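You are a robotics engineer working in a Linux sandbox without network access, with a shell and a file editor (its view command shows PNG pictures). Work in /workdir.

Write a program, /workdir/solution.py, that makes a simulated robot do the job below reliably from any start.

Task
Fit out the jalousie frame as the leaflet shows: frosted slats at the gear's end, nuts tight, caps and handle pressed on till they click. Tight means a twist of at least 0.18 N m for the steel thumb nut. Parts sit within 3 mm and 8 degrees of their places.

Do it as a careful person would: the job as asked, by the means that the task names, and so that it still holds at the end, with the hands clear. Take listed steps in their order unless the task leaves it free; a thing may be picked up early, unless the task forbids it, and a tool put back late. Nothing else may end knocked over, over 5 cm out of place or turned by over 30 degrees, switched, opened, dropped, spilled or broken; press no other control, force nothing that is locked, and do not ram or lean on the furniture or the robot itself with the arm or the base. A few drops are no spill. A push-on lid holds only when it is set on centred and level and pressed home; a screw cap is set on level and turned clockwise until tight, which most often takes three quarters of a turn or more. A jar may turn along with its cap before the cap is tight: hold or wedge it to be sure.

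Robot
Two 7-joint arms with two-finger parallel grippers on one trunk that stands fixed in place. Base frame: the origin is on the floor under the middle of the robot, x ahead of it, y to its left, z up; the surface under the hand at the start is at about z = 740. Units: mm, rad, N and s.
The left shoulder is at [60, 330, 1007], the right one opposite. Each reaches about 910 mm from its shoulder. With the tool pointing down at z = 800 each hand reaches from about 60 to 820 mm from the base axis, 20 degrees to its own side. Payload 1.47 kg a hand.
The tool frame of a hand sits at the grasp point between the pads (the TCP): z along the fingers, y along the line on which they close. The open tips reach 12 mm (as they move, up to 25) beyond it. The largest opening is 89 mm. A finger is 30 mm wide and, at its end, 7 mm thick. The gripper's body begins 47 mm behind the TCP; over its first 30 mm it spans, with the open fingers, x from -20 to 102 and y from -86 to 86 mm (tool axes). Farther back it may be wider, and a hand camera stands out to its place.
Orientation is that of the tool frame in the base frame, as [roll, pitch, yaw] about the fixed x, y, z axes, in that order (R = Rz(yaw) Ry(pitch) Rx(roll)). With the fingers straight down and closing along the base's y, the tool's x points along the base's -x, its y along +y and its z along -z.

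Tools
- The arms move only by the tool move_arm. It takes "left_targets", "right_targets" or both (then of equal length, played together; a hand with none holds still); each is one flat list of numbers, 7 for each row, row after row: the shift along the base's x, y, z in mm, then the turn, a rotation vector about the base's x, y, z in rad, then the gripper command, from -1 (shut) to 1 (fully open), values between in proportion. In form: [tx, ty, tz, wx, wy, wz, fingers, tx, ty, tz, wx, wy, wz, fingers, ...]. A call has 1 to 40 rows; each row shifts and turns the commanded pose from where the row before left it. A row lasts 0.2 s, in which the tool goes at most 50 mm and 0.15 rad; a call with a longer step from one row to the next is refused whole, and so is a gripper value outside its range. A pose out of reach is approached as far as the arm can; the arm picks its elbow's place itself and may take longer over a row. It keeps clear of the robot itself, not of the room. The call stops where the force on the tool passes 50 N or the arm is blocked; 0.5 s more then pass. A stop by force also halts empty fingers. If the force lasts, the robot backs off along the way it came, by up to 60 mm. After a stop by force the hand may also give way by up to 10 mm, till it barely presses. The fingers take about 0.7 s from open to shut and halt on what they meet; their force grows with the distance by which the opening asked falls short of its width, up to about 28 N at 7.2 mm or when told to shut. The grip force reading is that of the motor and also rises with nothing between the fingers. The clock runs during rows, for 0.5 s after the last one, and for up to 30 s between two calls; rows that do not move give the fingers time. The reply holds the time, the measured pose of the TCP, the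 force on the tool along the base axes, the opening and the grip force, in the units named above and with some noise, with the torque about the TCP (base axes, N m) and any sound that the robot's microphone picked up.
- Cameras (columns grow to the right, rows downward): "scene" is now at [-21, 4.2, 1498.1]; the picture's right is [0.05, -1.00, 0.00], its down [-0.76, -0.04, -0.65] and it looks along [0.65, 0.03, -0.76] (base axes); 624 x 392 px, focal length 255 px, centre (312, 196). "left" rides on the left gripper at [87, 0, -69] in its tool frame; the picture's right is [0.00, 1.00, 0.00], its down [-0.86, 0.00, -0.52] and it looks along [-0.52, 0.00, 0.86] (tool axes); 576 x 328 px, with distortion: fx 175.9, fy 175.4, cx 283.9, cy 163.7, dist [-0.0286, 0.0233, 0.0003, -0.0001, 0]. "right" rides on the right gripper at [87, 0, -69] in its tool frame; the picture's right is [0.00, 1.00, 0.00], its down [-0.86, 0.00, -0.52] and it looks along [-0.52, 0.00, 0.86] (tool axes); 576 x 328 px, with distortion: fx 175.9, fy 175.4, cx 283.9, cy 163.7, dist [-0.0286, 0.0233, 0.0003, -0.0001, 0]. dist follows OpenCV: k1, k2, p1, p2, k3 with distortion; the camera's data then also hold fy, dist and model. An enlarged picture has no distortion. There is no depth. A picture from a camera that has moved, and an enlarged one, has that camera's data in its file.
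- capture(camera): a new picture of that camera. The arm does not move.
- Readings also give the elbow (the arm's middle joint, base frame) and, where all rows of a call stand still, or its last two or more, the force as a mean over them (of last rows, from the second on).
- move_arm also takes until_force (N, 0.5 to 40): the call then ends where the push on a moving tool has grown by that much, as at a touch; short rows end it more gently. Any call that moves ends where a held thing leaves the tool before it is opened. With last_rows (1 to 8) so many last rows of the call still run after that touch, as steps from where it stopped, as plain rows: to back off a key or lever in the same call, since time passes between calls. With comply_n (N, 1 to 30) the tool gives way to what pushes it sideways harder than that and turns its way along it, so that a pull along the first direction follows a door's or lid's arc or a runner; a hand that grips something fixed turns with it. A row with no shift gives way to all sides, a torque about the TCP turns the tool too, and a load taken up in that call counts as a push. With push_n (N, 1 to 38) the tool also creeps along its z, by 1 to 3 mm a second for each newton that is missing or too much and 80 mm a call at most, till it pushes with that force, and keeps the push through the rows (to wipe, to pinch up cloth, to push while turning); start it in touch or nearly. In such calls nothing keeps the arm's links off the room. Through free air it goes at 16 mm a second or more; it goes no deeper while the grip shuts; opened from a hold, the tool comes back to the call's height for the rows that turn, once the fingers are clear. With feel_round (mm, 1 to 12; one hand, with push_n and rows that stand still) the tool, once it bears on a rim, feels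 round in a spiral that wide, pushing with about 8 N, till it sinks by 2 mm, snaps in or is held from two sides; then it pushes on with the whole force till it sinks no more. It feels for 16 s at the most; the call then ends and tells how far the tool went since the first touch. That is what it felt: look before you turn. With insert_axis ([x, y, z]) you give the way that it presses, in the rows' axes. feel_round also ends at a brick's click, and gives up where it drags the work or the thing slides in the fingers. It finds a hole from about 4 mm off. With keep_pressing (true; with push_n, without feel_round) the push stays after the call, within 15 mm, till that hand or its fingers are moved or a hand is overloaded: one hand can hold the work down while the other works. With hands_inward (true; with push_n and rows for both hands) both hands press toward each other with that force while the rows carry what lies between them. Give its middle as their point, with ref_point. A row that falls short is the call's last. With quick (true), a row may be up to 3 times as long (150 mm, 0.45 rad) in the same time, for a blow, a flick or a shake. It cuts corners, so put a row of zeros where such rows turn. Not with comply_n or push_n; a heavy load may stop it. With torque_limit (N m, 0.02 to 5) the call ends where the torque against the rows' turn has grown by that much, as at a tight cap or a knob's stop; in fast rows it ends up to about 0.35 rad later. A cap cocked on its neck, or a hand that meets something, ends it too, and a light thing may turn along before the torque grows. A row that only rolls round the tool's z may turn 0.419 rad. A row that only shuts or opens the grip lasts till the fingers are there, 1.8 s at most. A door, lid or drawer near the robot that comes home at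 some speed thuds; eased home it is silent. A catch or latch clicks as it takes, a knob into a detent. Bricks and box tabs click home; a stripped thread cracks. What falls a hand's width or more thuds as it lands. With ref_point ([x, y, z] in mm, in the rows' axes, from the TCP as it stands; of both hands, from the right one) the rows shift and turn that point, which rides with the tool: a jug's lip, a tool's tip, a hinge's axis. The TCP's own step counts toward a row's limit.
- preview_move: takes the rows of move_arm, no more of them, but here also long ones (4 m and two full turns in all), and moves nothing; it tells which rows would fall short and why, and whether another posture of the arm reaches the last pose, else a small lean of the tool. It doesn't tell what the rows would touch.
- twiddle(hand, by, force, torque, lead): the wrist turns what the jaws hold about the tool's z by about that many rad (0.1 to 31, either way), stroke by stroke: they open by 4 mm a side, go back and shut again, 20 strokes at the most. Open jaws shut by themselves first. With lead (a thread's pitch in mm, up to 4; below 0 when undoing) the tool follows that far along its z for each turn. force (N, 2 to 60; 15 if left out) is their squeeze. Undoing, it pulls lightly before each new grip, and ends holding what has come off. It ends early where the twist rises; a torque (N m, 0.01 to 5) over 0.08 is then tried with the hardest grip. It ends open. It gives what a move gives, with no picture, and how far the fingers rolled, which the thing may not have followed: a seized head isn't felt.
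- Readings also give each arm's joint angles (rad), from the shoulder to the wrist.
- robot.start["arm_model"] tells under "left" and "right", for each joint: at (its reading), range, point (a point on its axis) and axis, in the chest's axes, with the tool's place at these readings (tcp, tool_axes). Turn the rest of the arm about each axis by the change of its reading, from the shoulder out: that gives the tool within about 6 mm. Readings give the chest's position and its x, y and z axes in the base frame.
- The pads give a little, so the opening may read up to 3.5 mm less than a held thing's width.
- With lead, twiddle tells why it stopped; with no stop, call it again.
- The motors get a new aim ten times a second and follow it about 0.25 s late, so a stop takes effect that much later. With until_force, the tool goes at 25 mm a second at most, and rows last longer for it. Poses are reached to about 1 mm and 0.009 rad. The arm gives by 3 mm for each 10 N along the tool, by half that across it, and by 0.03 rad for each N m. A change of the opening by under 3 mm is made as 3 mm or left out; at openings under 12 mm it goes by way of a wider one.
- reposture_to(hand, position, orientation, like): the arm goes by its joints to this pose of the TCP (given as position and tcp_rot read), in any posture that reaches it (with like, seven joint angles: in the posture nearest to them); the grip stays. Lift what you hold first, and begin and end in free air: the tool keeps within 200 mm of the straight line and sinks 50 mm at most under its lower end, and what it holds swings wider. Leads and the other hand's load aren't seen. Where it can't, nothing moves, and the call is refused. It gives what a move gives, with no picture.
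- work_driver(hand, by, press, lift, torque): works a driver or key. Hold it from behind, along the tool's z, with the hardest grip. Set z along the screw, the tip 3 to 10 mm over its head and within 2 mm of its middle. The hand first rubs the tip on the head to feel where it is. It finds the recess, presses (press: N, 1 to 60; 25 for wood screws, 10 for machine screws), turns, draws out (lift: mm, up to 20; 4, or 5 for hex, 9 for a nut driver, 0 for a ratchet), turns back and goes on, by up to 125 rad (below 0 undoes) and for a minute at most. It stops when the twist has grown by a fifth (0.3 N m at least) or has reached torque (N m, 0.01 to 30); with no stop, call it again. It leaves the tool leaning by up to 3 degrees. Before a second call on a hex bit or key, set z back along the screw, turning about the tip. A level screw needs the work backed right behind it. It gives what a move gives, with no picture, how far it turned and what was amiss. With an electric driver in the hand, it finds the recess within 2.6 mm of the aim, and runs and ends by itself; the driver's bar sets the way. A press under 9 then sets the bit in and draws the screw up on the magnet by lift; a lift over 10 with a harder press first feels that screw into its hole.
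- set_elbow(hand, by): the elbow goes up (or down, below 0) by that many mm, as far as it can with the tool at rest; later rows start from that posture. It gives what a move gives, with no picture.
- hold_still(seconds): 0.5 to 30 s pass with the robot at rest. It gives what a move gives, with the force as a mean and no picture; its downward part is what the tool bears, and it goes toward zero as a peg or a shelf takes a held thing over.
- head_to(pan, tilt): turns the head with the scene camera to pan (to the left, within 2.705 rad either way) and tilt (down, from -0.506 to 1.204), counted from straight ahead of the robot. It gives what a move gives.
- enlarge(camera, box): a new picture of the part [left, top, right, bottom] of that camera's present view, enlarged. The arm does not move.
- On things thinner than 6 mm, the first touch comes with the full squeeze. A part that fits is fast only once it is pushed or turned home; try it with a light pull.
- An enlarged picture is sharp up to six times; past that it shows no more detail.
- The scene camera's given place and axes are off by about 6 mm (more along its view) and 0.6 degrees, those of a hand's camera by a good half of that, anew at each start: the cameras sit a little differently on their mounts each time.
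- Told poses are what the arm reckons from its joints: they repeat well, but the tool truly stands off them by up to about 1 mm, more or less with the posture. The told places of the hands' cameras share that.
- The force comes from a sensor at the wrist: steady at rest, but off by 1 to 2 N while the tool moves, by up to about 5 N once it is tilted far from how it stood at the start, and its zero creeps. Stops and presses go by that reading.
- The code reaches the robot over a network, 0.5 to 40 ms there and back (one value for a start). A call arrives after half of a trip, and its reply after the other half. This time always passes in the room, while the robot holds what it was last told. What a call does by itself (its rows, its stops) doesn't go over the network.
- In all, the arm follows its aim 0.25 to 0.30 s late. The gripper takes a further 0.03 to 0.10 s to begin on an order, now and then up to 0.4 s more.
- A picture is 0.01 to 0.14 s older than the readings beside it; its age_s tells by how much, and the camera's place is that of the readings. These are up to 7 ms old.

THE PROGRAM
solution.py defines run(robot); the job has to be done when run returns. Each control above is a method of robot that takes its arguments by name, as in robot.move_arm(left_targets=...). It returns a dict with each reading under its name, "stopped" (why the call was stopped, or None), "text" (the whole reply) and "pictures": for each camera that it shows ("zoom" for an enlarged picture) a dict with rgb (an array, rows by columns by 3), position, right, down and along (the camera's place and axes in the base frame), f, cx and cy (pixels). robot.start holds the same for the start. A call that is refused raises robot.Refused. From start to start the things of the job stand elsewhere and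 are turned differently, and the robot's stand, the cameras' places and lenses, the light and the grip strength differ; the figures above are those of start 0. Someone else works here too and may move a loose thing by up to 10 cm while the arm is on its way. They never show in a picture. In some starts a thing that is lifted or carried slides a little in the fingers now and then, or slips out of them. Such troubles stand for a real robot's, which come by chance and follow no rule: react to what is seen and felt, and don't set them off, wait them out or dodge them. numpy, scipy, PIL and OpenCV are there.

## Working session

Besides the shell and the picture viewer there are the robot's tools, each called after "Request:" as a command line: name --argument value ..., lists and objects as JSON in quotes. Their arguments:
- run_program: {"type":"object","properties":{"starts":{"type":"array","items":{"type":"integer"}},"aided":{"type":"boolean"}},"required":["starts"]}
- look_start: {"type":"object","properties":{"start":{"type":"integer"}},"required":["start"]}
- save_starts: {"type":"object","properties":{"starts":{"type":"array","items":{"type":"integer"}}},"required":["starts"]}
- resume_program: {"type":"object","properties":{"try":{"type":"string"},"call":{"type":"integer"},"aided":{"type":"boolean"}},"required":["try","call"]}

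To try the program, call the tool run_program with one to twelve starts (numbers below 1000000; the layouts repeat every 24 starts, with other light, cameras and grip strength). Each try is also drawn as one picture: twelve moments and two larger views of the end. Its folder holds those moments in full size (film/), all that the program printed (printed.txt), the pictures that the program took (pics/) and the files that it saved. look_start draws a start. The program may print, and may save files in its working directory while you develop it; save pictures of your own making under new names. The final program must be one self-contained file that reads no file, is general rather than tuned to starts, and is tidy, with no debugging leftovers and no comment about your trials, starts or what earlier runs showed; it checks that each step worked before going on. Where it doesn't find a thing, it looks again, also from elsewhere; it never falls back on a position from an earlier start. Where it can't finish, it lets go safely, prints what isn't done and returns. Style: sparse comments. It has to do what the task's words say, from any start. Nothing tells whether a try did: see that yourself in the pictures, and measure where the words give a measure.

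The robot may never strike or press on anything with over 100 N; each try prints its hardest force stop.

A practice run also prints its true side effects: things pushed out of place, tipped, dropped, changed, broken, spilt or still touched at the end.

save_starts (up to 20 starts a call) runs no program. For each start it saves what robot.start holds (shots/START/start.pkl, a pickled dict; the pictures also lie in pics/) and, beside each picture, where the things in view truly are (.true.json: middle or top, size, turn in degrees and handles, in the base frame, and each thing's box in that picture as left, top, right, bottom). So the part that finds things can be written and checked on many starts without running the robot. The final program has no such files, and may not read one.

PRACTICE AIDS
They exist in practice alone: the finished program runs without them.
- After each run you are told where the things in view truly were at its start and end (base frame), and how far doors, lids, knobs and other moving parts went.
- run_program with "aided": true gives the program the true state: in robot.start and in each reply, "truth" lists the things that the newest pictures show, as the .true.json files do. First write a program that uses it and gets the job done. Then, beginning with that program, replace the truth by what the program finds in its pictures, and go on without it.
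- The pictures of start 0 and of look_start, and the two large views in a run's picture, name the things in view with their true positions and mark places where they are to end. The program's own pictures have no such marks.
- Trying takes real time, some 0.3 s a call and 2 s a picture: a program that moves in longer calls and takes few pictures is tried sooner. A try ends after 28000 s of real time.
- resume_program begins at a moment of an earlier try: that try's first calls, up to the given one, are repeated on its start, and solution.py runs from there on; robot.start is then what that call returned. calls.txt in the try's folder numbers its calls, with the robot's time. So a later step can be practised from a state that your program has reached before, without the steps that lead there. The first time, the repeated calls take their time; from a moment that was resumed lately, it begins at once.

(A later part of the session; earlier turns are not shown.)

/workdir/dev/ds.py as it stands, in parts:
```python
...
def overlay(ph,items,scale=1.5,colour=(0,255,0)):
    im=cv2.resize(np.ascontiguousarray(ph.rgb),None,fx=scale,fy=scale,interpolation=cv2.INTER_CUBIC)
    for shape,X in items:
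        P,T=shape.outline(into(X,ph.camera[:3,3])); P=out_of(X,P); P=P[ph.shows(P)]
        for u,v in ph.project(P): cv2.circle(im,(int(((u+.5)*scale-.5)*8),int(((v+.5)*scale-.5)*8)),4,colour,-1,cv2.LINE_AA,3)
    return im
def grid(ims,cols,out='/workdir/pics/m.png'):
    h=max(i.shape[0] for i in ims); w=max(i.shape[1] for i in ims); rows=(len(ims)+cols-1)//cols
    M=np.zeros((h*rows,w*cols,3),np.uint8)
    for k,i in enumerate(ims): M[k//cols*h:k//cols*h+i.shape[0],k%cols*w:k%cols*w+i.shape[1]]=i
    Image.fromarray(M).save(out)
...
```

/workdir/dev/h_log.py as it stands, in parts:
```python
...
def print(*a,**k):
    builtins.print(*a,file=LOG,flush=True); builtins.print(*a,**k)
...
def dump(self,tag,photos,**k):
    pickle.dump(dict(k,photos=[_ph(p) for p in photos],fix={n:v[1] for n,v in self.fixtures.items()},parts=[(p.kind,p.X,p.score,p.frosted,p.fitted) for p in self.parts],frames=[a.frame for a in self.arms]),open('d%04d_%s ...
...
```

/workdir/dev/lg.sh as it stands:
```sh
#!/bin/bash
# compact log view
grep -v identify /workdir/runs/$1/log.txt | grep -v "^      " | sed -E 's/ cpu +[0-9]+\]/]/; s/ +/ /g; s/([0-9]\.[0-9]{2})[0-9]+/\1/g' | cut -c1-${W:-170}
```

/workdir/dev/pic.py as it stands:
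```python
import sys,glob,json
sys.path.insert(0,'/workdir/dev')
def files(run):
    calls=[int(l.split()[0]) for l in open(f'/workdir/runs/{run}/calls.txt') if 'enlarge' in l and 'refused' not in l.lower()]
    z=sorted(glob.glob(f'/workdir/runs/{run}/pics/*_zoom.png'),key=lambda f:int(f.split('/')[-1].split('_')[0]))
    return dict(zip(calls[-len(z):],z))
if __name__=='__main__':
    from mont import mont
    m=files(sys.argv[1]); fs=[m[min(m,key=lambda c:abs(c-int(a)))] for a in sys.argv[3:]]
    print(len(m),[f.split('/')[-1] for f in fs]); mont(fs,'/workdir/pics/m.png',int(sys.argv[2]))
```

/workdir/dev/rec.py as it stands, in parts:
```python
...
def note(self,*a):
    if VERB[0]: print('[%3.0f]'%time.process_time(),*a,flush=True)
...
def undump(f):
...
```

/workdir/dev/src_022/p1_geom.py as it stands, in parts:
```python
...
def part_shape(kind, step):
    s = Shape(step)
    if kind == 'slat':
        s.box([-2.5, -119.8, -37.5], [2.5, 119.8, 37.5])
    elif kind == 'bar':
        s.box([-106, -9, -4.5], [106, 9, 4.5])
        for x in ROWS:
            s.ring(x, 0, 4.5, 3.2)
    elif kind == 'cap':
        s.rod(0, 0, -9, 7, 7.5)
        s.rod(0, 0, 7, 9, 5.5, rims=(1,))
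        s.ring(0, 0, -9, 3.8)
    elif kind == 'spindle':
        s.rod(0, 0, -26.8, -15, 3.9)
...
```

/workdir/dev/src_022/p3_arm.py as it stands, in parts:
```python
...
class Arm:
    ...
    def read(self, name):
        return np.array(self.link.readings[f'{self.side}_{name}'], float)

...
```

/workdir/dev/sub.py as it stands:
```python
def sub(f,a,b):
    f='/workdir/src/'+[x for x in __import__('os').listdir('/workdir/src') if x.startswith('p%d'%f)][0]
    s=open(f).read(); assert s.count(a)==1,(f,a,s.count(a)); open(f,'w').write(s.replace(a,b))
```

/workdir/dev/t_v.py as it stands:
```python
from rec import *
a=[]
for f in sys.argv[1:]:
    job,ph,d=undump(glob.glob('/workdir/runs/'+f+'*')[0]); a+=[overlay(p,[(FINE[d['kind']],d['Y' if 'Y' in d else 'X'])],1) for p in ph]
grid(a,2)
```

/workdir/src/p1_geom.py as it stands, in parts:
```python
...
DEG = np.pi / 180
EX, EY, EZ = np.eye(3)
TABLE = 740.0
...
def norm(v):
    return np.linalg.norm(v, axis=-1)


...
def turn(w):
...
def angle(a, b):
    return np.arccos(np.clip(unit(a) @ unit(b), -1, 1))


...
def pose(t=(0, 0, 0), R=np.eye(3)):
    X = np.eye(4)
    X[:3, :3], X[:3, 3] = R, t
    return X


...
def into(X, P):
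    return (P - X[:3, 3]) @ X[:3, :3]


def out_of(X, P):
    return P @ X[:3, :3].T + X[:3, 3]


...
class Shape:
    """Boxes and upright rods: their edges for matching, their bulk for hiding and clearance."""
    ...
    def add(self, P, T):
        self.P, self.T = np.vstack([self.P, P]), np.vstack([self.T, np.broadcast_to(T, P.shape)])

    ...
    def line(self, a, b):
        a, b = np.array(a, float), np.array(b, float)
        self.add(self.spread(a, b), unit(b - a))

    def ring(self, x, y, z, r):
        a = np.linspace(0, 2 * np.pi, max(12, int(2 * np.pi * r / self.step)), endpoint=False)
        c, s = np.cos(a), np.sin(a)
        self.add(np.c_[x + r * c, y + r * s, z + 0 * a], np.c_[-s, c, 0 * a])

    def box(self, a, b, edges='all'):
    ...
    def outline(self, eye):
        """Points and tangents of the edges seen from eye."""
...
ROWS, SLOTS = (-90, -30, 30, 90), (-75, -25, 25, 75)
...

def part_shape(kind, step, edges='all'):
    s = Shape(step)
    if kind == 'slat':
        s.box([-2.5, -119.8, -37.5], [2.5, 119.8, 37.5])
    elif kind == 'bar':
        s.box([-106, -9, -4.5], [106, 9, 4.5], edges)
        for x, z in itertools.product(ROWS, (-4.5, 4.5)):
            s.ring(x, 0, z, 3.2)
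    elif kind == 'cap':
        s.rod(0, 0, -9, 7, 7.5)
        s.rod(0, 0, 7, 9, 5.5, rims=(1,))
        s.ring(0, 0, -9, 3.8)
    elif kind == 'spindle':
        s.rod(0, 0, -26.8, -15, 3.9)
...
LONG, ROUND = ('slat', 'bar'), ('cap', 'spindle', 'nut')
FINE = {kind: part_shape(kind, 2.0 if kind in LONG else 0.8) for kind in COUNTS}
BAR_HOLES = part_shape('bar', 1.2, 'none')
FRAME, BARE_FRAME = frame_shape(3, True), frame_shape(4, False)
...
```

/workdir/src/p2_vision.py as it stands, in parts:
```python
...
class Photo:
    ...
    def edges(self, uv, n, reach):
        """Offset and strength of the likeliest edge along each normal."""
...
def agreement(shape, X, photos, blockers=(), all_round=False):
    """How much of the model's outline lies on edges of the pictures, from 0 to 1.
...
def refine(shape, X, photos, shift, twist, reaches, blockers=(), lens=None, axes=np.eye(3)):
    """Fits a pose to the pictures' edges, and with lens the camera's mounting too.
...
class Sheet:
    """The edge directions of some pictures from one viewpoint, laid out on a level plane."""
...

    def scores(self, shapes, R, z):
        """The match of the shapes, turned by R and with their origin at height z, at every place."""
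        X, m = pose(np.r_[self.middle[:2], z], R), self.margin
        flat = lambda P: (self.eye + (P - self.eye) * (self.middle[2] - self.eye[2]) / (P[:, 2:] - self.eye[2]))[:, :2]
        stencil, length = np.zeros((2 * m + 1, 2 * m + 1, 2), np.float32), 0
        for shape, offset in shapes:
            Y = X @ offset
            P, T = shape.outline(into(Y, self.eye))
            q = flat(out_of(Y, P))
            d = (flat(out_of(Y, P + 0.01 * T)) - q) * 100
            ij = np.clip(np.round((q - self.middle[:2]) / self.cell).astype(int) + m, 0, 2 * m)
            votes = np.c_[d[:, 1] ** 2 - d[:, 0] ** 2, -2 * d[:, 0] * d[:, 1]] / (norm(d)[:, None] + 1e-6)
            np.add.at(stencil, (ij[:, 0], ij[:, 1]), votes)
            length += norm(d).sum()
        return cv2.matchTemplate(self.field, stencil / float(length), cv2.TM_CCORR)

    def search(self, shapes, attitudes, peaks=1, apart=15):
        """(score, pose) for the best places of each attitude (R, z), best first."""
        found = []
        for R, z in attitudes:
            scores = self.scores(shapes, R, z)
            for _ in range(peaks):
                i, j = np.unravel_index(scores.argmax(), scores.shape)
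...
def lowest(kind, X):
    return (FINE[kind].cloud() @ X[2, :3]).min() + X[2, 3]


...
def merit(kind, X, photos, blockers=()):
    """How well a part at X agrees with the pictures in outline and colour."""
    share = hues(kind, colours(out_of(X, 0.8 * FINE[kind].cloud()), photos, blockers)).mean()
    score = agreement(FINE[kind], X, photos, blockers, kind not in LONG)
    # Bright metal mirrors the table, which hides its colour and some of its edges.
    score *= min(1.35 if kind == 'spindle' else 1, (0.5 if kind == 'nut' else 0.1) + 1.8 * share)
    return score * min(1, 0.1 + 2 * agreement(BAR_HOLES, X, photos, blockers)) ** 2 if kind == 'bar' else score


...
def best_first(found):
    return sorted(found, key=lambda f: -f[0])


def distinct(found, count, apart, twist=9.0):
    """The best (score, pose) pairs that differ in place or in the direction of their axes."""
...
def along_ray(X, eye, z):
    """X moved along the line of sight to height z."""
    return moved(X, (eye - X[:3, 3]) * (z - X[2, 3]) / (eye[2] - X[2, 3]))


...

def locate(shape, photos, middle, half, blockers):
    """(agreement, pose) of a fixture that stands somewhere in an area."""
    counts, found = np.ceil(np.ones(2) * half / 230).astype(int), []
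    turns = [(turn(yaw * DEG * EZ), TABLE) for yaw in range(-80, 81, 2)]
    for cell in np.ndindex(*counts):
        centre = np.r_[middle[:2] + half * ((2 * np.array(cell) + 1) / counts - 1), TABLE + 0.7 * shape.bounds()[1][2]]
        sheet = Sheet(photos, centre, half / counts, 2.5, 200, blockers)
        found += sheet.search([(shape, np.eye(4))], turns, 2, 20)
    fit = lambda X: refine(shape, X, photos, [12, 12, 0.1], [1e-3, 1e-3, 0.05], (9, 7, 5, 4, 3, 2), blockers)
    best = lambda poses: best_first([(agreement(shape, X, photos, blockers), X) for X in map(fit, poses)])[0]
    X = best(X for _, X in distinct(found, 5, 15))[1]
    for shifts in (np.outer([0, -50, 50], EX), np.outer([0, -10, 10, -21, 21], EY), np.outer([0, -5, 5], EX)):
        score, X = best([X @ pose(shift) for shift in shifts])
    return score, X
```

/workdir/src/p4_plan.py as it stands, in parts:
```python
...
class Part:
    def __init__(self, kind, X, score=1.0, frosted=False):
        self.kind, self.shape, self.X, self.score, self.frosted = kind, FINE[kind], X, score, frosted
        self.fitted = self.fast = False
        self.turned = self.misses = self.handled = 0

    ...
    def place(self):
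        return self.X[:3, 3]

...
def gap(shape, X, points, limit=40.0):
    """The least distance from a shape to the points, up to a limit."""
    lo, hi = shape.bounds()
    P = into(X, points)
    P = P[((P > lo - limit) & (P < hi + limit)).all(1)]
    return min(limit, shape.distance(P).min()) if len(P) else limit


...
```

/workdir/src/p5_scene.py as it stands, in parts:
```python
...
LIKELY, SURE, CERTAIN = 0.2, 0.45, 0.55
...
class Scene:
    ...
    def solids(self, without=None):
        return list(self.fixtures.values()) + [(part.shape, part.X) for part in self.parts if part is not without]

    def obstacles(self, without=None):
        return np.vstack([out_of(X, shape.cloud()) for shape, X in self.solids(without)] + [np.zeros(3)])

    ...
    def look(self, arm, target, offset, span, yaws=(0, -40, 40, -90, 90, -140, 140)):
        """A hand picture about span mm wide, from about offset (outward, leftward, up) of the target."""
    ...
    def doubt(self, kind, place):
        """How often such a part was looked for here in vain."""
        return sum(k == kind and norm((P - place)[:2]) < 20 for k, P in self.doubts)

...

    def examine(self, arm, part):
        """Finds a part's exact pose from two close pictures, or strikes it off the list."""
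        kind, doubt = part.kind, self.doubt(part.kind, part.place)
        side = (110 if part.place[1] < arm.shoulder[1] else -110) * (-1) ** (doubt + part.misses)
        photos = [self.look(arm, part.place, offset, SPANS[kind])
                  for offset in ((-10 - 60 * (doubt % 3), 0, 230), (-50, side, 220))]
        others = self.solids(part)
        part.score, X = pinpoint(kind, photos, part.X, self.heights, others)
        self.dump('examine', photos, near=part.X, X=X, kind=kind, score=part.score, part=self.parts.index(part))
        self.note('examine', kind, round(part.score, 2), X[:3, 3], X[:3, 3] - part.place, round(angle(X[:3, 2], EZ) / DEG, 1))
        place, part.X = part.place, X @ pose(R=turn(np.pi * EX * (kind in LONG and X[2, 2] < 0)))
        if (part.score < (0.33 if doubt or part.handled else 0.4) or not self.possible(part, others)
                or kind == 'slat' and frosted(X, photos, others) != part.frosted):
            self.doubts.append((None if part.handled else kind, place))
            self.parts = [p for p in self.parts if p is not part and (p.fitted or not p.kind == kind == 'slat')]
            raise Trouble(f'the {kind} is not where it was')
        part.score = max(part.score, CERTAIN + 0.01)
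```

Request:
run_program --starts '[0,8,11]'

```text
start 0: the program ran to its end; ended at 1735 s after 549 calls; force stops 0; side effects: none; picture: runs/024_start0/film.png
truly, at the start (base frame, mm): frosted glass slat middle [623.0, 419.0, 789.0], turned -92.0 degrees; frosted glass slat middle [723.0, 416.0, 789.0], turned -92.0 degrees; green glass slat middle [573.0, 420.0, 789.0], turned -92.0 degrees; green glass slat middle [673.0, 418.0, 789.0], turned -92.0 degrees; link bar middle [625.0, -187.0, 760.0], turned -86.0 degrees; link bar middle [629.0, -239.0, 760.0], turned -86.0 degrees; worm spindle middle [726.0, -412.0, 768.0], turned -57.0 degrees; gear housing middle [794.0, -238.0, 758.0], turned -139.0 degrees; keeper cap middle [555.0, -296.0, 758.0], turned -86.0 degrees; keeper cap middle [513.0, -299.0, 758.0], turned -86.0 degrees; keeper cap middle [651.0, -465.0, 749.0], turned 167.0 degrees; keeper cap middle [487.0, -453.0, 749.0], turned -136.0 degrees; steel thumb nut middle [598.0, -293.0, 765.0], turned -86.0 degrees; steel thumb nut middle [695.0, -326.0, 760.0], turned -20.0 degrees; tee handle middle [894.0, -311.0, 750.0], turned 169.0 degrees
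truly, at the end (base frame, mm): frosted glass slat middle [564.0, 74.0, 791.0], turned 90.0 degrees; frosted glass slat middle [624.0, 74.0, 791.0], turned 90.0 degrees; green glass slat middle [745.0, 74.0, 791.0], turned 90.0 degrees; green glass slat middle [684.0, 74.0, 791.0], turned 90.0 degrees; link bar middle [653.0, -101.0, 765.0], turned 0.0 degrees; link bar middle [658.0, -122.0, 764.0], turned 0.0 degrees; worm spindle middle [726.0, -412.0, 768.0], turned -57.0 degrees; gear housing middle [794.0, -238.0, 758.0], turned -139.0 degrees; keeper cap middle [555.0, -296.0, 758.0], turned -86.0 degrees; keeper cap middle [513.0, -299.0, 758.0], turned -86.0 degrees; keeper cap middle [651.0, -465.0, 749.0], turned 167.0 degrees; keeper cap middle [487.0, -453.0, 749.0], turned -136.0 degrees; steel thumb nut middle [598.0, -293.0, 765.0], turned -86.0 degrees; steel thumb nut middle [695.0, -326.0, 760.0], turned -20.0 degrees; tee handle middle [894.0, -311.0, 750.0], turned 169.0 degrees
Trying again: the bar has slipped.
Trying again: the bar is not where it was.
Trying again: the bar has slipped.
Trying again: the bar is not where it was.
Stopped: the bar is nowhere to be seen. Not done: bar, bar, cap, cap, cap, cap, spindle, housing, nut, nut, handle.

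start 8: the program ran to its end; ended at 2872 s after 1558 calls; force stops 0; side effects: none; picture: runs/024_start8/film.png
truly, at the start (base frame, mm): frosted glass slat middle [686.0, 414.0, 789.0], turned -82.0 degrees; frosted glass slat middle [785.0, 428.0, 789.0], turned -82.0 degrees; green glass slat middle [637.0, 406.0, 789.0], turned -82.0 degrees; green glass slat middle [735.0, 421.0, 789.0], turned -82.0 degrees; link bar middle [685.0, -217.0, 760.0], turned -90.0 degrees; link bar middle [685.0, -269.0, 760.0], turned -90.0 degrees; worm spindle middle [502.0, -249.0, 768.0], turned -45.0 degrees; gear housing middle [681.0, -142.0, 753.0], turned 23.0 degrees; keeper cap middle [575.0, -326.0, 758.0], turned -113.0 degrees; keeper cap middle [399.0, -271.0, 749.0], turned -60.0 degrees; keeper cap middle [662.0, -453.0, 749.0], turned 155.0 degrees; keeper cap middle [364.0, -338.0, 749.0], turned -89.0 degrees; steel thumb nut middle [650.0, -320.0, 765.0], turned -90.0 degrees; steel thumb nut middle [651.0, -420.0, 751.0], turned -74.0 degrees; tee handle middle [699.0, -351.0, 759.0], turned 155.0 degrees
truly, at the end (base frame, mm): frosted glass slat middle [565.0, 75.0, 791.0], turned -90.0 degrees; frosted glass slat middle [625.0, 76.0, 792.0], turned -90.0 degrees; green glass slat middle [666.0, 142.0, 815.0], turned -69.0 degrees; green glass slat middle [772.0, 74.0, 820.0], turned -91.0 degrees; link bar middle [685.0, -217.0, 760.0], turned -90.0 degrees; link bar middle [685.0, -269.0, 760.0], turned -90.0 degrees; worm spindle middle [502.0, -249.0, 768.0], turned -45.0 degrees; gear housing middle [681.0, -142.0, 753.0], turned 23.0 degrees; keeper cap middle [575.0, -326.0, 758.0], turned -113.0 degrees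; keeper cap middle [399.0, -271.0, 749.0], turned -60.0 degrees; keeper cap middle [662.0, -453.0, 749.0], turned 155.0 degrees; keeper cap middle [364.0, -338.0, 749.0], turned -89.0 degrees; steel thumb nut middle [650.0, -320.0, 765.0], turned -90.0 degrees; steel thumb nut middle [651.0, -420.0, 751.0], turned -74.0 degrees; tee handle middle [699.0, -351.0, 759.0], turned 155.0 degrees
Trying again: the slat does not go in.
Trying again: the slat is not where it was.
Trying again: the slat is not where it was.
Trying again: the slat is not where it was.
Trying again: the slat is not where it was.
Trying again: the slat is not where it was.
Trying again: the slat is not where it was.
Trying again: the slat is not where it was.
Trying again: the slat is not where it was.
Trying again: the slat does not go in.
Trying again: the slat was missed.
Trying again: the slat has moved.
Trying again: the slat is not where it was.
Stopped: the slat is nowhere to be seen. Not done: slat, slat, bar, bar, cap, cap, cap, cap, spindle, housing, nut, nut, handle.

start 11: the program ran to its end; ended at 909 s after 557 calls; force stops 0; side effects: none; picture: runs/024_start11/film.png
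truly, at the start (base frame, mm): frosted glass slat middle [607.0, 386.0, 789.0], turned -71.0 degrees; frosted glass slat middle [702.0, 419.0, 789.0], turned -71.0 degrees; green glass slat middle [560.0, 370.0, 789.0], turned -71.0 degrees; green glass slat middle [654.0, 403.0, 789.0], turned -71.0 degrees; link bar middle [680.0, -201.0, 760.0], turned -85.0 degrees; link bar middle [684.0, -253.0, 760.0], turned -85.0 degrees; worm spindle middle [884.0, -432.0, 768.0], turned -123.0 degrees; gear housing middle [698.0, -490.0, 753.0], turned 36.0 degrees; keeper cap middle [611.0, -311.0, 758.0], turned -85.0 degrees; keeper cap middle [471.0, -200.0, 749.0], turned 110.0 degrees; keeper cap middle [622.0, -366.0, 758.0], turned -133.0 degrees; keeper cap middle [411.0, -303.0, 749.0], turned -156.0 degrees; steel thumb nut middle [654.0, -307.0, 765.0], turned -85.0 degrees; steel thumb nut middle [658.0, -357.0, 765.0], turned -85.0 degrees; tee handle middle [716.0, -366.0, 759.0], turned -4.0 degrees; slat holder middle [631.0, 395.0, 761.0], turned -71.0 degrees
truly, at the end (base frame, mm): frosted glass slat middle [565.0, 75.0, 791.0], turned -90.0 degrees; frosted glass slat middle [625.0, 75.0, 792.0], turned -90.0 degrees; green glass slat middle [685.0, 76.0, 791.0], turned -90.0 degrees; green glass slat middle [746.0, 76.0, 791.0], turned 90.0 degrees; link bar middle [659.0, -100.0, 760.0], turned 92.0 degrees; link bar middle [684.0, -253.0, 760.0], turned -85.0 degrees; worm spindle middle [884.0, -432.0, 768.0], turned -123.0 degrees; gear housing middle [698.0, -490.0, 753.0], turned 36.0 degrees; keeper cap middle [611.0, -311.0, 758.0], turned -85.0 degrees; keeper cap middle [471.0, -200.0, 749.0], turned 110.0 degrees; keeper cap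 middle [622.0, -366.0, 758.0], turned -133.0 degrees; keeper cap middle [411.0, -303.0, 749.0], turned -156.0 degrees; steel thumb nut middle [654.0, -307.0, 765.0], turned -85.0 degrees; steel thumb nut middle [658.0, -357.0, 765.0], turned -85.0 degrees; tee handle middle [716.0, -366.0, 759.0], turned -4.0 degrees
Trying again: the bar has slipped.
Trying again: there is no way to grip the bar.
Trying again: there is no way to grip the bar.
Trying again: there is no way to grip the bar.
Trying again: there is no way to grip the bar.
Trying again: there is no way to grip the bar.
Trying again: there is no way to grip the bar.
Trying again: there is no way to grip the bar.
Trying again: there is no way to grip the bar.
Trying again: there is no way to grip the bar.
Trying again: there is no way to grip the bar.
Trying again: there is no way to grip the bar.
Trying again: there is no way to grip the bar.
Trying again: there is no way to grip the bar.
Trying again: there is no way to grip the bar.
Trying again: there is no way to grip the bar.
Trying again: there is no way to grip the bar.
Trying again: there is no way to grip the bar.
Trying again: there is no way to grip the bar.
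Trying again: there is no way to grip the bar.
Trying again: there is no way to grip the bar.
Trying again: there is no way to grip the bar.
Trying again: there is no way to grip the bar.
Trying again: there is no way to grip the bar.
Stopped: the bar could not be fitted. Not done: bar, bar, cap, cap, cap, cap, spindle, housing, nut, nut, handle.
```

```bash
cd /workdir; dev/lg.sh 024_start8 | awk '/===== left slat -30/{f=1} f' | head -52 | cut -c1-200
```

```text
[ 219.6 106] ===== left slat -30 0
[ 227.2 113] examine slat 0.84 [784.93 428.58 789.47] [ 0.68 0.76 -0. ] 0.0
[ 227.2 113] plan slat left final cost 6.1 leans 6/0 w 5 slack 18/11 [0. 0. 4.71] [ 0. 0. 20.] [625.14 76.02 815.87] [ 0. -0. -1.]
[ 237.9 118] hover 0.81 [-0.01 -0.45 -0.01] [-0.02 -0.02 0.03]
[ 246.7 122] grip 6.1 5 [-1.43 -0.36 -0.85] [-5.3 -1.1 0.8]
[ 254.8 129] held 0.9 [ 0.06 0.28 -0.22] 0.9 4.8
[ 268.2 132] down 0 [-0.47 -0.36 0. ] [ 0.54 -0.07 0.52] [-0.3 0.1 -1.6] 4.8
[ 272.9 137] check 0.88 [-0. -0.02 0.02] [ 0.01 -0.05 0.08]
[ 272.9 137] ===== left slat 30 0
[ 281.0 144] examine slat 0.73 [645.68 408.9 789.23] [ 9.93 2.72 -0.24] 4.2
[ 281.0 144] plan slat left final cost 2.2 leans 4/0 w 5 slack 18/11 [0. 0. 4.71] [ 0. 0. 20.] [685.14 75.94 815.87] [ 0. -0. -1.]
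[ 291.6 147] hover 0.66 [-0.08 -0.13 -0.01] [-0.02 0.06 0.06]
[ 300.1 151] grip 4.8 5 [-0.62 0.3 -1.27] [-2.1 0.3 0.2]
[ 309.1 158] held 0.69 [ 0.03 -0.03 0.12] -0.2 5.2
[ 319.3 161] down 0 [-0.11 -0.3 0. ] [ 0.13 -0.97 39.36] [-2.6 -0.3 -1.9] 4.8
[ 321.3 162] down 1 [-0.11 -0.3 0. ] [-0.15 -0.27 33.66] [-3.5 0.3 -2.1] 4.8
[ 328.5 163] < move_arm {'push_n': 8, 'feel_round': 3} | the left tool went since the first touch: [-3.3, 1.2, 0.5] / stopped in row 2 (left hand): it sank and bears agai
[ 328.5 163] down 2 [-0.11 -0.3 0. ] [-2.02 0.89 34.71] [-0.2 -0.5 -2.5] 5.2
[ 330.7 164] down 3 [-0.11 -0.3 0. ] [-1.21 0.84 25.9 ] [ 3.8 -1.8 -2.6] 5.2
[ 337.5 165] < move_arm {'push_n': 8, 'feel_round': 3} | the left tool went since the first touch: [0.1, 0.0, -1.2] / stopped in row 2 (left hand): it sank and bears agai
[ 337.5 165] down 4 [-0.11 -0.3 0. ] [-1.33 0.94 24.6 ] [ 3.4 -1.7 -3. ] 5.2
[ 342.6 169] held 0.77 [0.09 0.17 0.62] -0.4 4.8
[ 353.7 172] down 0 [ 0.11 -0.42 0. ] [ 0.26 -0.3 26.66] [ 0. -0.3 -1.5] 5.2
[ 355.1 173] down 1 [ 0.11 -0.42 0. ] [ 0.26 -0.35 26.46] [-0.3 -0.3 -1.1] 5.2
[ 361.6 174] < move_arm {'push_n': 8, 'feel_round': 3} | the left tool went since the first touch: [-1.9, 0.5, -0.4] / stopped in row 2 (left hand): it sank and bears aga
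[ 361.6 174] down 2 [ 0.11 -0.42 0. ] [-1.27 0.31 25.66] [ 0.4 0. -1.7] 5.2
[ 362.9 175] down 3 [ 0.11 -0.42 0. ] [-1.14 0.16 25.76] [-0.4 0.7 0. ] 5.2
[ 380.1 176] down 4 [ 0.11 -0.42 0. ] [-1.7 0.6 24.68] [ 0.2 -1.9 5.1] 6.7
[ 385.0 180] held 0.77 [ 0.38 -0.18 0.36] 1.3 4.8
[ 392.6 183] down 0 [ 0.63 -0.49 0. ] [-0.66 1.43 50.85] [-0.4 -2.2 -1.5] 5.2
[ 396.6 184] down 1 [ 0.63 -0.49 0. ] [-0.62 1.36 25.85] [-0.1 -3.2 -2.4] 5.2
[ 402.5 185] < move_arm {'push_n': 8, 'feel_round': 3} | the left tool went since the first touch: [-1.7, 0.1, -0.4] / stopped in row 2 (left hand): it sank and bears aga
[ 402.5 185] down 2 [ 0.63 -0.49 0. ] [-1.69 1.48 25.36] [ 0.7 -2.4 -2.7] 5.2
[ 403.9 186] down 3 [ 0.63 -0.49 0. ] [-1.69 1.48 25.36] [ 0.5 -1.4 -2.3] 5.2
[ 421.0 187] down 4 [ 0.63 -0.49 0. ] [-2. 1.25 24.18] [-1.3 -0.8 5.2] 5.2
Trying again: the slat does not go in.
[ 449.6 205] examine slat 0.72 [648.47 408.96 777.5 ] [ 2.72 0.62 -2.56] 0.0
Trying again: the slat is not where it was.
[ 468.0 219] fixture rack 0.34 [796.38 102.57 739.99] 0.11
[ 468.0 221] survey 
[ 512.7 228] examine nut 0.63 [ 650.88 -420.07 751.15] [ 2.36 -5.39 -4.36] 76.0
[ 584.3 281] fixture rack 0.27 [664.37 74.79 740.01] 0.11
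[ 584.3 283] survey 
[ 670.5 327] examine slat 0.35 [644.14 378.23 816.77] [ 8.31 -25.11 27.3 ] 1.1
Trying again: the slat is not where it was.
[ 682.8 341] fixture rack 0.27 [664.36 74.77 740.01] 0.11
[ 682.8 343] survey 
[ 769.1 394] fixture rack 0.34 [796.43 102.55 739.99] 0.08
[ 769.1 396] survey 
[ 859.7 440] examine slat 0.71 [648.47 409.09 777.5 ] [ 11.69 4.38 -11.95] 0.0
Trying again: the slat is not where it was.
[ 874.2 454] fixture rack 0.27 [664.31 74.84 740.01] 0.06
```

```bash
cd /workdir/dev && OMP_NUM_THREADS=1 python3 t_v.py 024_start8/d0144 024_start8/d0158 024_start8/d0169 024_start8/d0205; cat > t_s8.py <<'E'
from rec import *
job,ph,d=undump(glob.glob('/workdir/runs/024_start8/d0144*')[0]); oth=job.solids(job.parts[d['part']])
print(d['near'][:3,3],d['X'],job.fixtures['rack'][1][:3,3])
for X in(d['near'],d['X']):
    Y=refine(FINE['slat'],X,ph,[3,3,1.5],[.03,.03,.1],(2.5,2,1.5,1,.7,.7),oth); print(merit('slat',Y,ph,oth),Y[:3,3],angle(Y[:3,2],EZ)/DEG)
E
OMP_NUM_THREADS=1 python3 t_s8.py
```

```text
[635.74 406.18 789.47] [[  0.99  -0.14  -0.07 645.68]
 [  0.14   0.99  -0.01 408.9 ]
 [  0.07   0.     1.   789.23]
 [  0.     0.     0.     1.  ]] [710.05 417.1  739.97]
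0.39101878400042717 [636.59 407.8  789.56] 2.333089007440432
0.7293470037972113 [645.68 408.9  789.22] 4.236009846584445
```

View /workdir/pics/m.png

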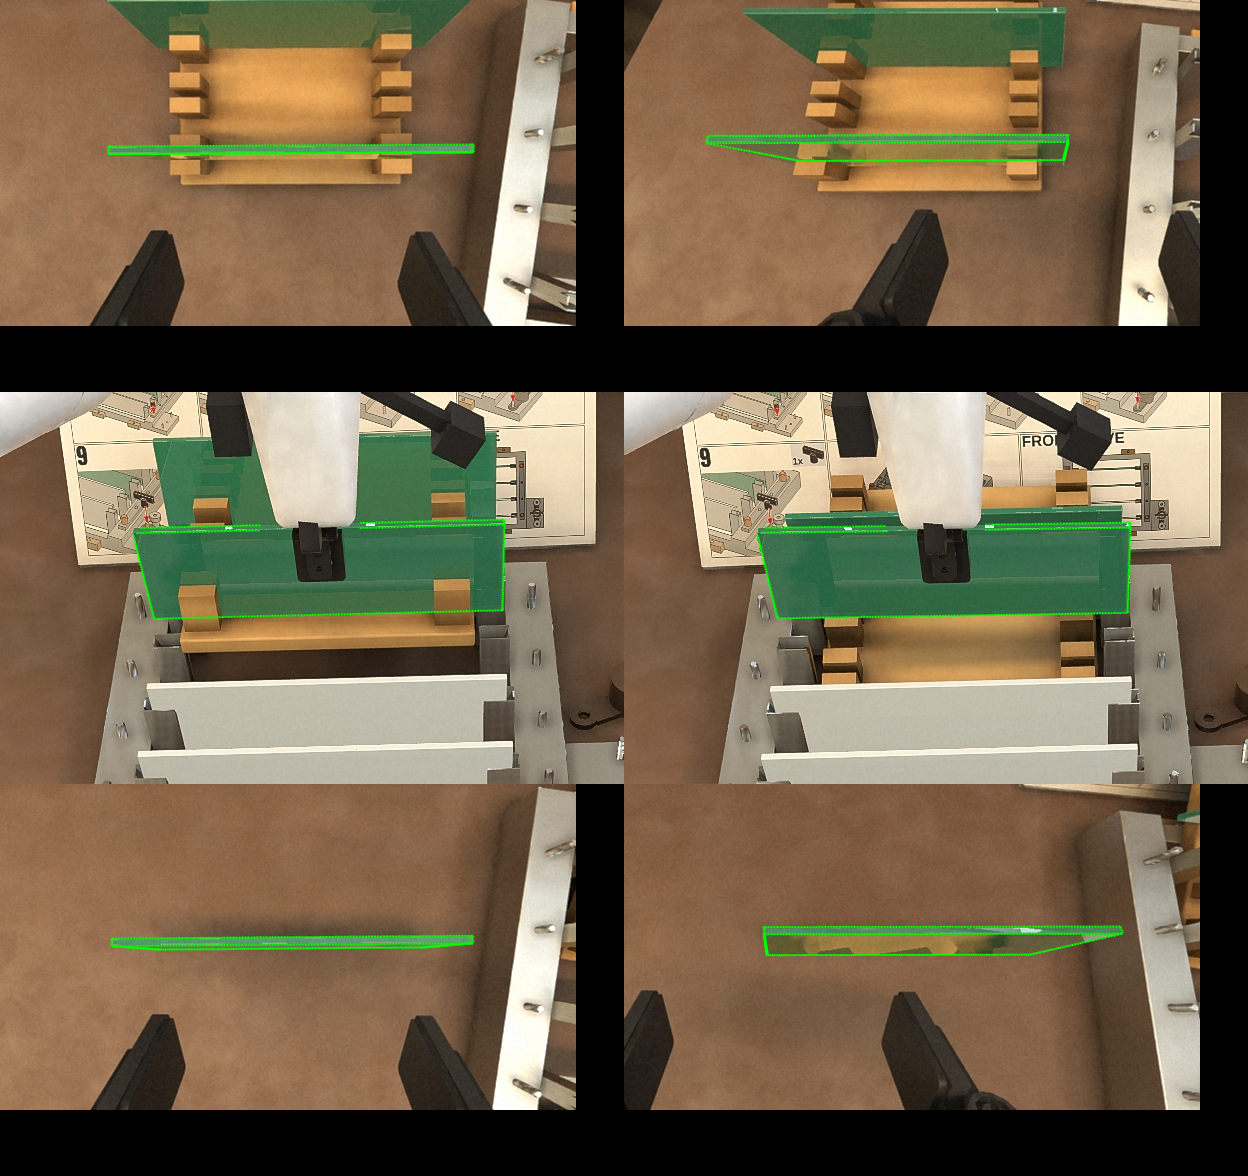

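```bash
cd /workdir; dev/lg.sh 024_start0 | awk '/===== right bar/{f=1} f' | head -24; dev/lg.sh 024_start11 | awk '/===== right bar/{f=1} f' | head -9; ls runs/024_start0/*examine_bar* runs/024_start11/*examine_bar* | head -8
```

```text
[ 417.0 195] ===== right bar 0 -145
[ 428.3 203] examine bar 0.83 [ 624.61 -187.15 760.51] [-0.18 -0.44 -0. ] 0.0
[ 428.3 203] plan bar right final cost 3.5 leans 0/0 w 18 slack 18/11 [ 0. 0. 21.1] [0. 0. 1.] [654.48 -69.84 806.5 ] [-0. 0. -1.]
[ 438.1 207] hover 0.79 [-0.12 -0.13 0.02] [ 0. -0. 0.03]
[ 444.1 211] grip 18.0 18 [-0.09 -0.33 0.07] [ 0. -0.5 0.4]
[ 450.4 215] FORCED DROP bar 0.82 [652.27 -91.13 888.63]
[ 451.8 216] < move_arm {} | heard: thud
Trying again: the bar has slipped.
[ 464.7 227] examine bar 0.03 [653.5 -91.98 783.51] [ 1.18 -0.74 -0.9 ] 3.7
Trying again: the bar is not where it was.
[ 472.1 241] fixture rack 0.81 [645.2 417.45 740.03] -1.50
[ 472.1 243] survey 
[ 713.3 301] survey 
[ 957.8 349] examine bar 0.82 [ 628.66 -239. 760.51] [-0.08 -0.46 0. ] 0.0
[ 957.8 349] plan bar right final cost 3.5 leans 0/0 w 18 slack 18/11 [ 0. 0. 21.1] [0. 0. 1.] [654.48 -69.84 806.5 ] [-0. 0. -1.]
[ 966.9 353] hover 0.79 [-0.12 0.02 0.02] [ 0. -0. 0.]
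[ 973.3 357] grip 18.0 18 [ 0.07 -0.02 0.27] [ 0.1 0.2 -0.2]
[ 978.8 361] FORCED DROP bar 0.72 [ 654.77 -118.49 889.43]
Trying again: the bar has slipped.
[ 993.9 373] examine bar 0.03 [ 658.62 -109.93 764.4 ] [ 3.86 8.87 -0.32] 0.0
Trying again: the bar is not where it was.
[1001.4 389] survey 
[1244.9 444] survey 
[1483.0 499] survey 
[ 367.3 182] ===== right bar 0 -145
[ 377.5 190] examine bar 0.79 [ 679.38 -201.14 760.52] [-0.14 0.39 0. ] 0.0
[ 377.5 190] plan bar right final cost 3.5 leans 0/0 w 18 slack 18/11 [ 0. 0. 21.1] [0. 0. 1.] [654.56 -70.32 806.56] [-0. -0. -1.]
[ 386.6 194] hover 0.8 [-0.45 -0.26 0.02] [-0. 0.02 -0.06]
[ 392.2 198] grip 18.0 18 [ 0.27 0.2 -0.44] [-0.8 -0.3 0.2]
[ 397.4 202] FORCED DROP bar 0.66 [ 665.82 -115.33 848.54]
Trying again: the bar has slipped.
[ 411.4 214] examine bar 0.79 [658.16 -99.47 760.05] [-7.56 15.51 -4.42] 8.5
Trying again: there is no way to grip the bar.
runs/024_start0/d0203_examine_bar.pkl
runs/024_start0/d0227_examine_bar.pkl
runs/024_start0/d0349_examine_bar.pkl
runs/024_start0/d0373_examine_bar.pkl
runs/024_start11/d0190_examine_bar.pkl
runs/024_start11/d0214_examine_bar.pkl
runs/024_start11/d0237_examine_bar.pkl
runs/024_start11/d0244_examine_bar.pkl
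```

```bash
cd /workdir/dev; OMP_NUM_THREADS=1 python3 t_v.py 024_start0/d0227 024_start0/d0373 024_start11/d0214
```

```text
(no output)
```

View /workdir/pics/m.png

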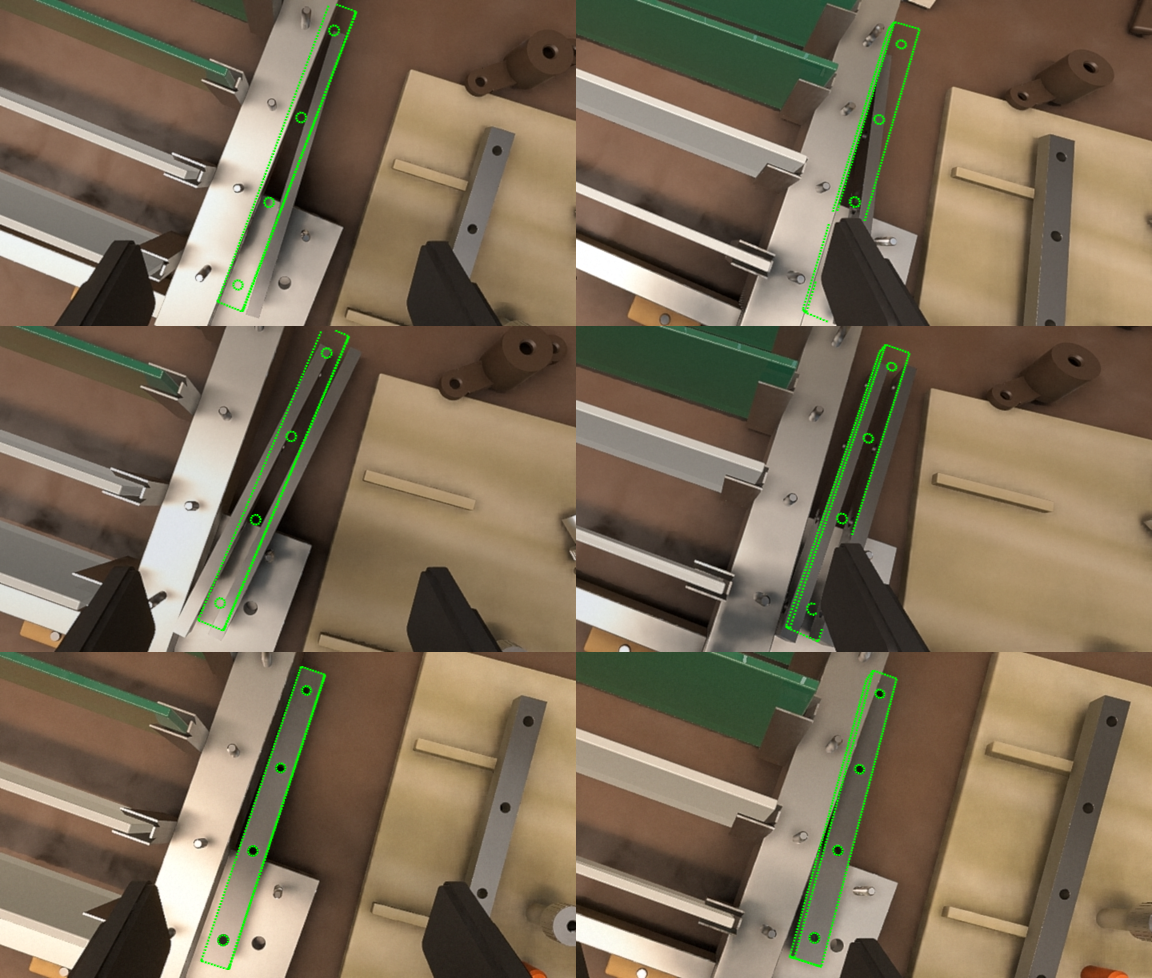

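```bash
cd /workdir/dev && python3 - <<'E'
from sub import sub
sub(1,"""def part_shape(kind, step, edges='all'):
    s = Shape(step)
""","""def bar_marks(step):
    \"\"\"A bar's holes and ends, which tell it from other straight edges.\"\"\"
    s = Shape(step)
    s.box([-106, -9, -4.5], [106, 9, 4.5], 'none')
    for x, z in itertools.product(ROWS, (-4.5, 4.5)):
        s.ring(x, 0, z, 3.2)
    for x, side in itertools.product((-106, 106), (-1, 1)):
        s.line([x, -9, 4.5 * side], [x, 9, 4.5 * side])
        s.line([x, 9 * side, -4.5], [x, 9 * side, 4.5])
    return s


def part_shape(kind, step):
    s = Shape(step)
""")
sub(1,"[106, 9, 4.5], edges)","[106, 9, 4.5])")
sub(1,"BAR_HOLES = part_shape('bar', 1.2, 'none')","LENGTHWISE, BAR_MARKS = {'slat': EY, 'bar': EX}, bar_marks(1.2)")
sub(2,"min(1, 0.1 + 2 * agreement(BAR_HOLES, X, photos, blockers)) ** 2","min(1, 0.1 + 2 * agreement(BAR_MARKS, X, photos, blockers)) ** 2")
sub(2,"""    def scores(self, shapes, R, z):
        \"\"\"The match of the shapes, turned by R and with their origin at height z, at every place.\"\"\"
        X, m = pose(np.r_[self.middle[:2], z], R), self.margin
        flat = lambda P: (self.eye + (P - self.eye) * (self.middle[2] - self.eye[2]) / (P[:, 2:] - self.eye[2]))[:, :2]
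        stencil, length = np.zeros((2 * m + 1, 2 * m + 1, 2), np.float32), 0
        for shape, offset in shapes:
            Y = X @ offset
            P, T = shape.outline(into(Y, self.eye))
            q = flat(out_of(Y, P))
            d = (flat(out_of(Y, P + 0.01 * T)) - q) * 100
            ij = np.clip(np.round((q - self.middle[:2]) / self.cell).astype(int) + m, 0, 2 * m)
            votes = np.c_[d[:, 1] ** 2 - d[:, 0] ** 2, -2 * d[:, 0] * d[:, 1]] / (norm(d)[:, None] + 1e-6)
            np.add.at(stencil, (ij[:, 0], ij[:, 1]), votes)
            length += norm(d).sum()
        return cv2.matchTemplate(self.field, stencil / float(length), cv2.TM_CCORR)

    def search(self, shapes, attitudes, peaks=1, apart=15):
        \"\"\"(score, pose) for the best places of each attitude (R, z), best first.\"\"\"
        found = []
        for R, z in attitudes:
            scores = self.scores(shapes, R, z)
""","""    def trace(self, shape, X):
        \"\"\"Where a shape's edges fall on the plane, and which way they run there.\"\"\"
        flat = lambda P: (self.eye + (P - self.eye) * (self.middle[2] - self.eye[2]) / (P[:, 2:] - self.eye[2]))[:, :2]
        P, T = shape.outline(into(X, self.eye))
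        q = flat(out_of(X, P))
        return q, (flat(out_of(X, P + 0.01 * T)) - q) * 100

    def erase(self, solids):
        \"\"\"Rubs out the edges of things that are known.\"\"\"
        for shape, X in solids:
            for i, j in np.round((self.trace(shape, X)[0] - self.corner) / self.cell).astype(int) + self.margin:
                cv2.circle(self.field, (int(j), int(i)), 1, (0, 0), -1)

    def scores(self, shape, R, z):
        \"\"\"The match of a shape, turned by R and with its origin at height z, at every place.\"\"\"
        (q, d), m = self.trace(shape, pose(np.r_[self.middle[:2], z], R)), self.margin
        stencil = np.zeros((2 * m + 1, 2 * m + 1, 2), np.float32)
        ij = np.clip(np.round((q - self.middle[:2]) / self.cell).astype(int) + m, 0, 2 * m)
        votes = np.c_[d[:, 1] ** 2 - d[:, 0] ** 2, -2 * d[:, 0] * d[:, 1]] / (norm(d)[:, None] + 1e-6)
        np.add.at(stencil, (ij[:, 0], ij[:, 1]), votes / norm(d).sum())
        return cv2.matchTemplate(self.field, stencil, cv2.TM_CCORR)

    def search(self, shape, attitudes, peaks=1, apart=15):
        \"\"\"(score, pose) for the best places of each attitude (R, z), best first.\"\"\"
        found = []
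        for R, z in attitudes:
            scores = self.scores(shape, R, z)
""")
import re,os
for f in os.listdir('/workdir/src'):
    s=open('/workdir/src/'+f).read(); s=re.sub(r"search\(\[\(([A-Za-z_\[\]']+), np\.eye\(4\)\)\]",r"search(\1",s); open('/workdir/src/'+f,'w').write(s)
sub(2,"""def locate(shape""","""def fallen(kind, photos, place, solids, room):
    \"\"\"(merit, pose) of a long part that has fallen near a place. Room tells a pose's distance from other things.\"\"\"
    shape, axis, tried = FINE[kind], LENGTHWISE[kind], []
    rolls = (0, 90) if kind == 'bar' else range(0, 180, 30)
    turns = [turn(yaw * DEG * EZ) @ turn(roll * DEG * axis) for yaw in range(0, 180, 2) for roll in rolls]
    for photo in photos:
        seeds = []
        for z in TABLE + np.array([10, 35, 60, 85]):
            sheet = Sheet([photo], np.r_[place[:2], z], 110, 1.7, 135)
            sheet.erase(solids)
            seeds += [(score, along_ray(X, sheet.eye, TABLE)) for score, X in sheet.search(shape, [(R, z) for R in turns])]
        for (_, X), z, slope in itertools.product(distinct(seeds, 6, 10, 0.4), range(3, 100, 5), range(-20, 21, 4)):
            R = turn(slope * DEG * np.cross(X[:3, :3] @ axis, EZ)) @ X[:3, :3]
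            tried.append(along_ray(pose(X[:3, 3], R), sheet.eye, TABLE + z))
    twist = 0.05 + 0.25 * axis
    fit = lambda X, reaches: refine(shape, X, photos, 5, twist, reaches, solids, axes=X[:3, :3])
    rated = lambda poses: [(merit(kind, X, photos, solids), X) for X in poses if -3 < room(X) < 5]
    found = [fit(X, (5, 3.5, 2.5)) for X in tried if -5 < room(X) < 5]
    found = distinct([(agreement(shape, X, photos, solids), X) for X in found], 10, 4, 0.2)
    for slides in (range(-36, 37, 6), (0, -3, 3)):
        tried = [X @ pose(slide * axis) for _, X in found for slide in slides]
        found = distinct(rated(fit(X, (4, 3, 2, 1.5, 1, 1)) for X in tried), 3, 4, 0.2)
    return (found + [(0, None)])[0]


def locate(shape""")
sub(5,"""    def examine(self, arm, part):
""","""    def hunt(self, arm, part):
        \"\"\"Looks for a long part round the place where it fell.\"\"\"
        points, others, found = self.obstacles(part), self.solids(part), [(LIKELY, part.X)]
        room = lambda X: min(gap(part.shape, X, points, 6), lowest(part.kind, X) - TABLE)
        for offsets in (((0, 90, 330), (-110, -90, 320)), ((0, -90, 330), (-110, 90, 320)), ((0, 0, 380), (-200, 0, 300))):
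            photos = [self.look(arm, part.place, offset, 560) for offset in offsets]
            found = best_first(found + [fallen(part.kind, photos, part.place, others, room)])
            self.dump('hunt', photos, near=part.X, X=found[0][1], kind=part.kind, score=found[0][0], part=self.parts.index(part))
            self.note('hunt', round(found[0][0], 2), found[0][1][:3, 3], found[0][1][:3, 2])
            if found[0][0] > CERTAIN:
                break
        part.X = found[0][1]

    def examine(self, arm, part):
""")
sub(5,"""        kind, doubt = part.kind, self.doubt(part.kind, part.place)
""","""        kind, doubt = part.kind, self.doubt(part.kind, part.place)
        if part.lost and kind in LONG:
            self.hunt(arm, part)
        part.lost = False
""")
sub(4,"self.fitted = self.fast = False","self.fitted = self.fast = self.lost = False")
E
grep -n "search(" ../src/*.py | cut -c1-150 | grep -v "self.search()\|def search"; cat > t_fall.py <<'E'
from rec import *
ims=[]
for f in sys.argv[1:]:
    job,ph,d=undump(glob.glob('/workdir/runs/'+f+'*')[0]); part=job.parts[d['part']]; t=time.time()
    points,others=job.obstacles(part),job.solids(part)
    room=lambda X:min(gap(part.shape,X,points,6),lowest(part.kind,X)-TABLE)
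    sc,X=fallen(part.kind,ph,d['near'][:3,3],others,room)
    print(f,'%.2f'%sc,'%.0fs'%(time.time()-t),*(() if X is None else(X[:3,3],X[:3,2],'room %.1f agree %.2f'%(room(X),agreement(part.shape,X,ph,others)))),flush=True)
    ims+=[overlay(p,[(part.shape,X)]*(X is not None),1) for p in ph]
grid(ims,2)
E
OMP_NUM_THREADS=1 python3 t_fall.py 024_start0/d0227 024_start0/d0373 024_start11/d0214
```

```text
../src/p2_vision.py:364:        for _, X in distinct(sheet.search(shape, attitudes(kind, round(floor)), 2), 6, 6, 0.3):
../src/p2_vision.py:394:            seeds += [(score, along_ray(X, sheet.eye, TABLE)) for score, X in sheet.search(shape, [(R, z) for R in turns])]
../src/p2_vision.py:416:        found += sheet.search(shape, turns, 2, 20)
../src/p5_scene.py:99:            F = Sheet([photo], [670, 40, 775], span / 5, 3, 300).search(BARE_FRAME, turns)[0][1]
../src/p5_scene.py:110:        X = sheet.search(LEAFLET, leans)[0][1]
../src/p5_scene.py:124:        F = Sheet(photos[:1], self.frame[:3, 3] + 35 * EZ, 30, 2, 300).search(BARE_FRAME, turns)[0][1]
../src/p5_scene.py:201:            for _, X in distinct(sheet.search(FINE['bar'], attitudes('bar', TABLE), 3), 10, 20):
../src/p6_job.py:360:        job.search()
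024_start0/d0227 0.79 60s [ 652.29 -101.66  765.41] [ 0.08 -1.   -0.01] room 0.5 agree 0.79
024_start0/d0373 0.74 61s [ 657.49 -121.68  764.38] [ 0.11  0.99 -0.01] room -0.1 agree 0.74
024_start11/d0214 0.79 56s [658.14 -99.48 760.  ] [ 0.15 -0.01  0.99] room -0.1 agree 0.79
```

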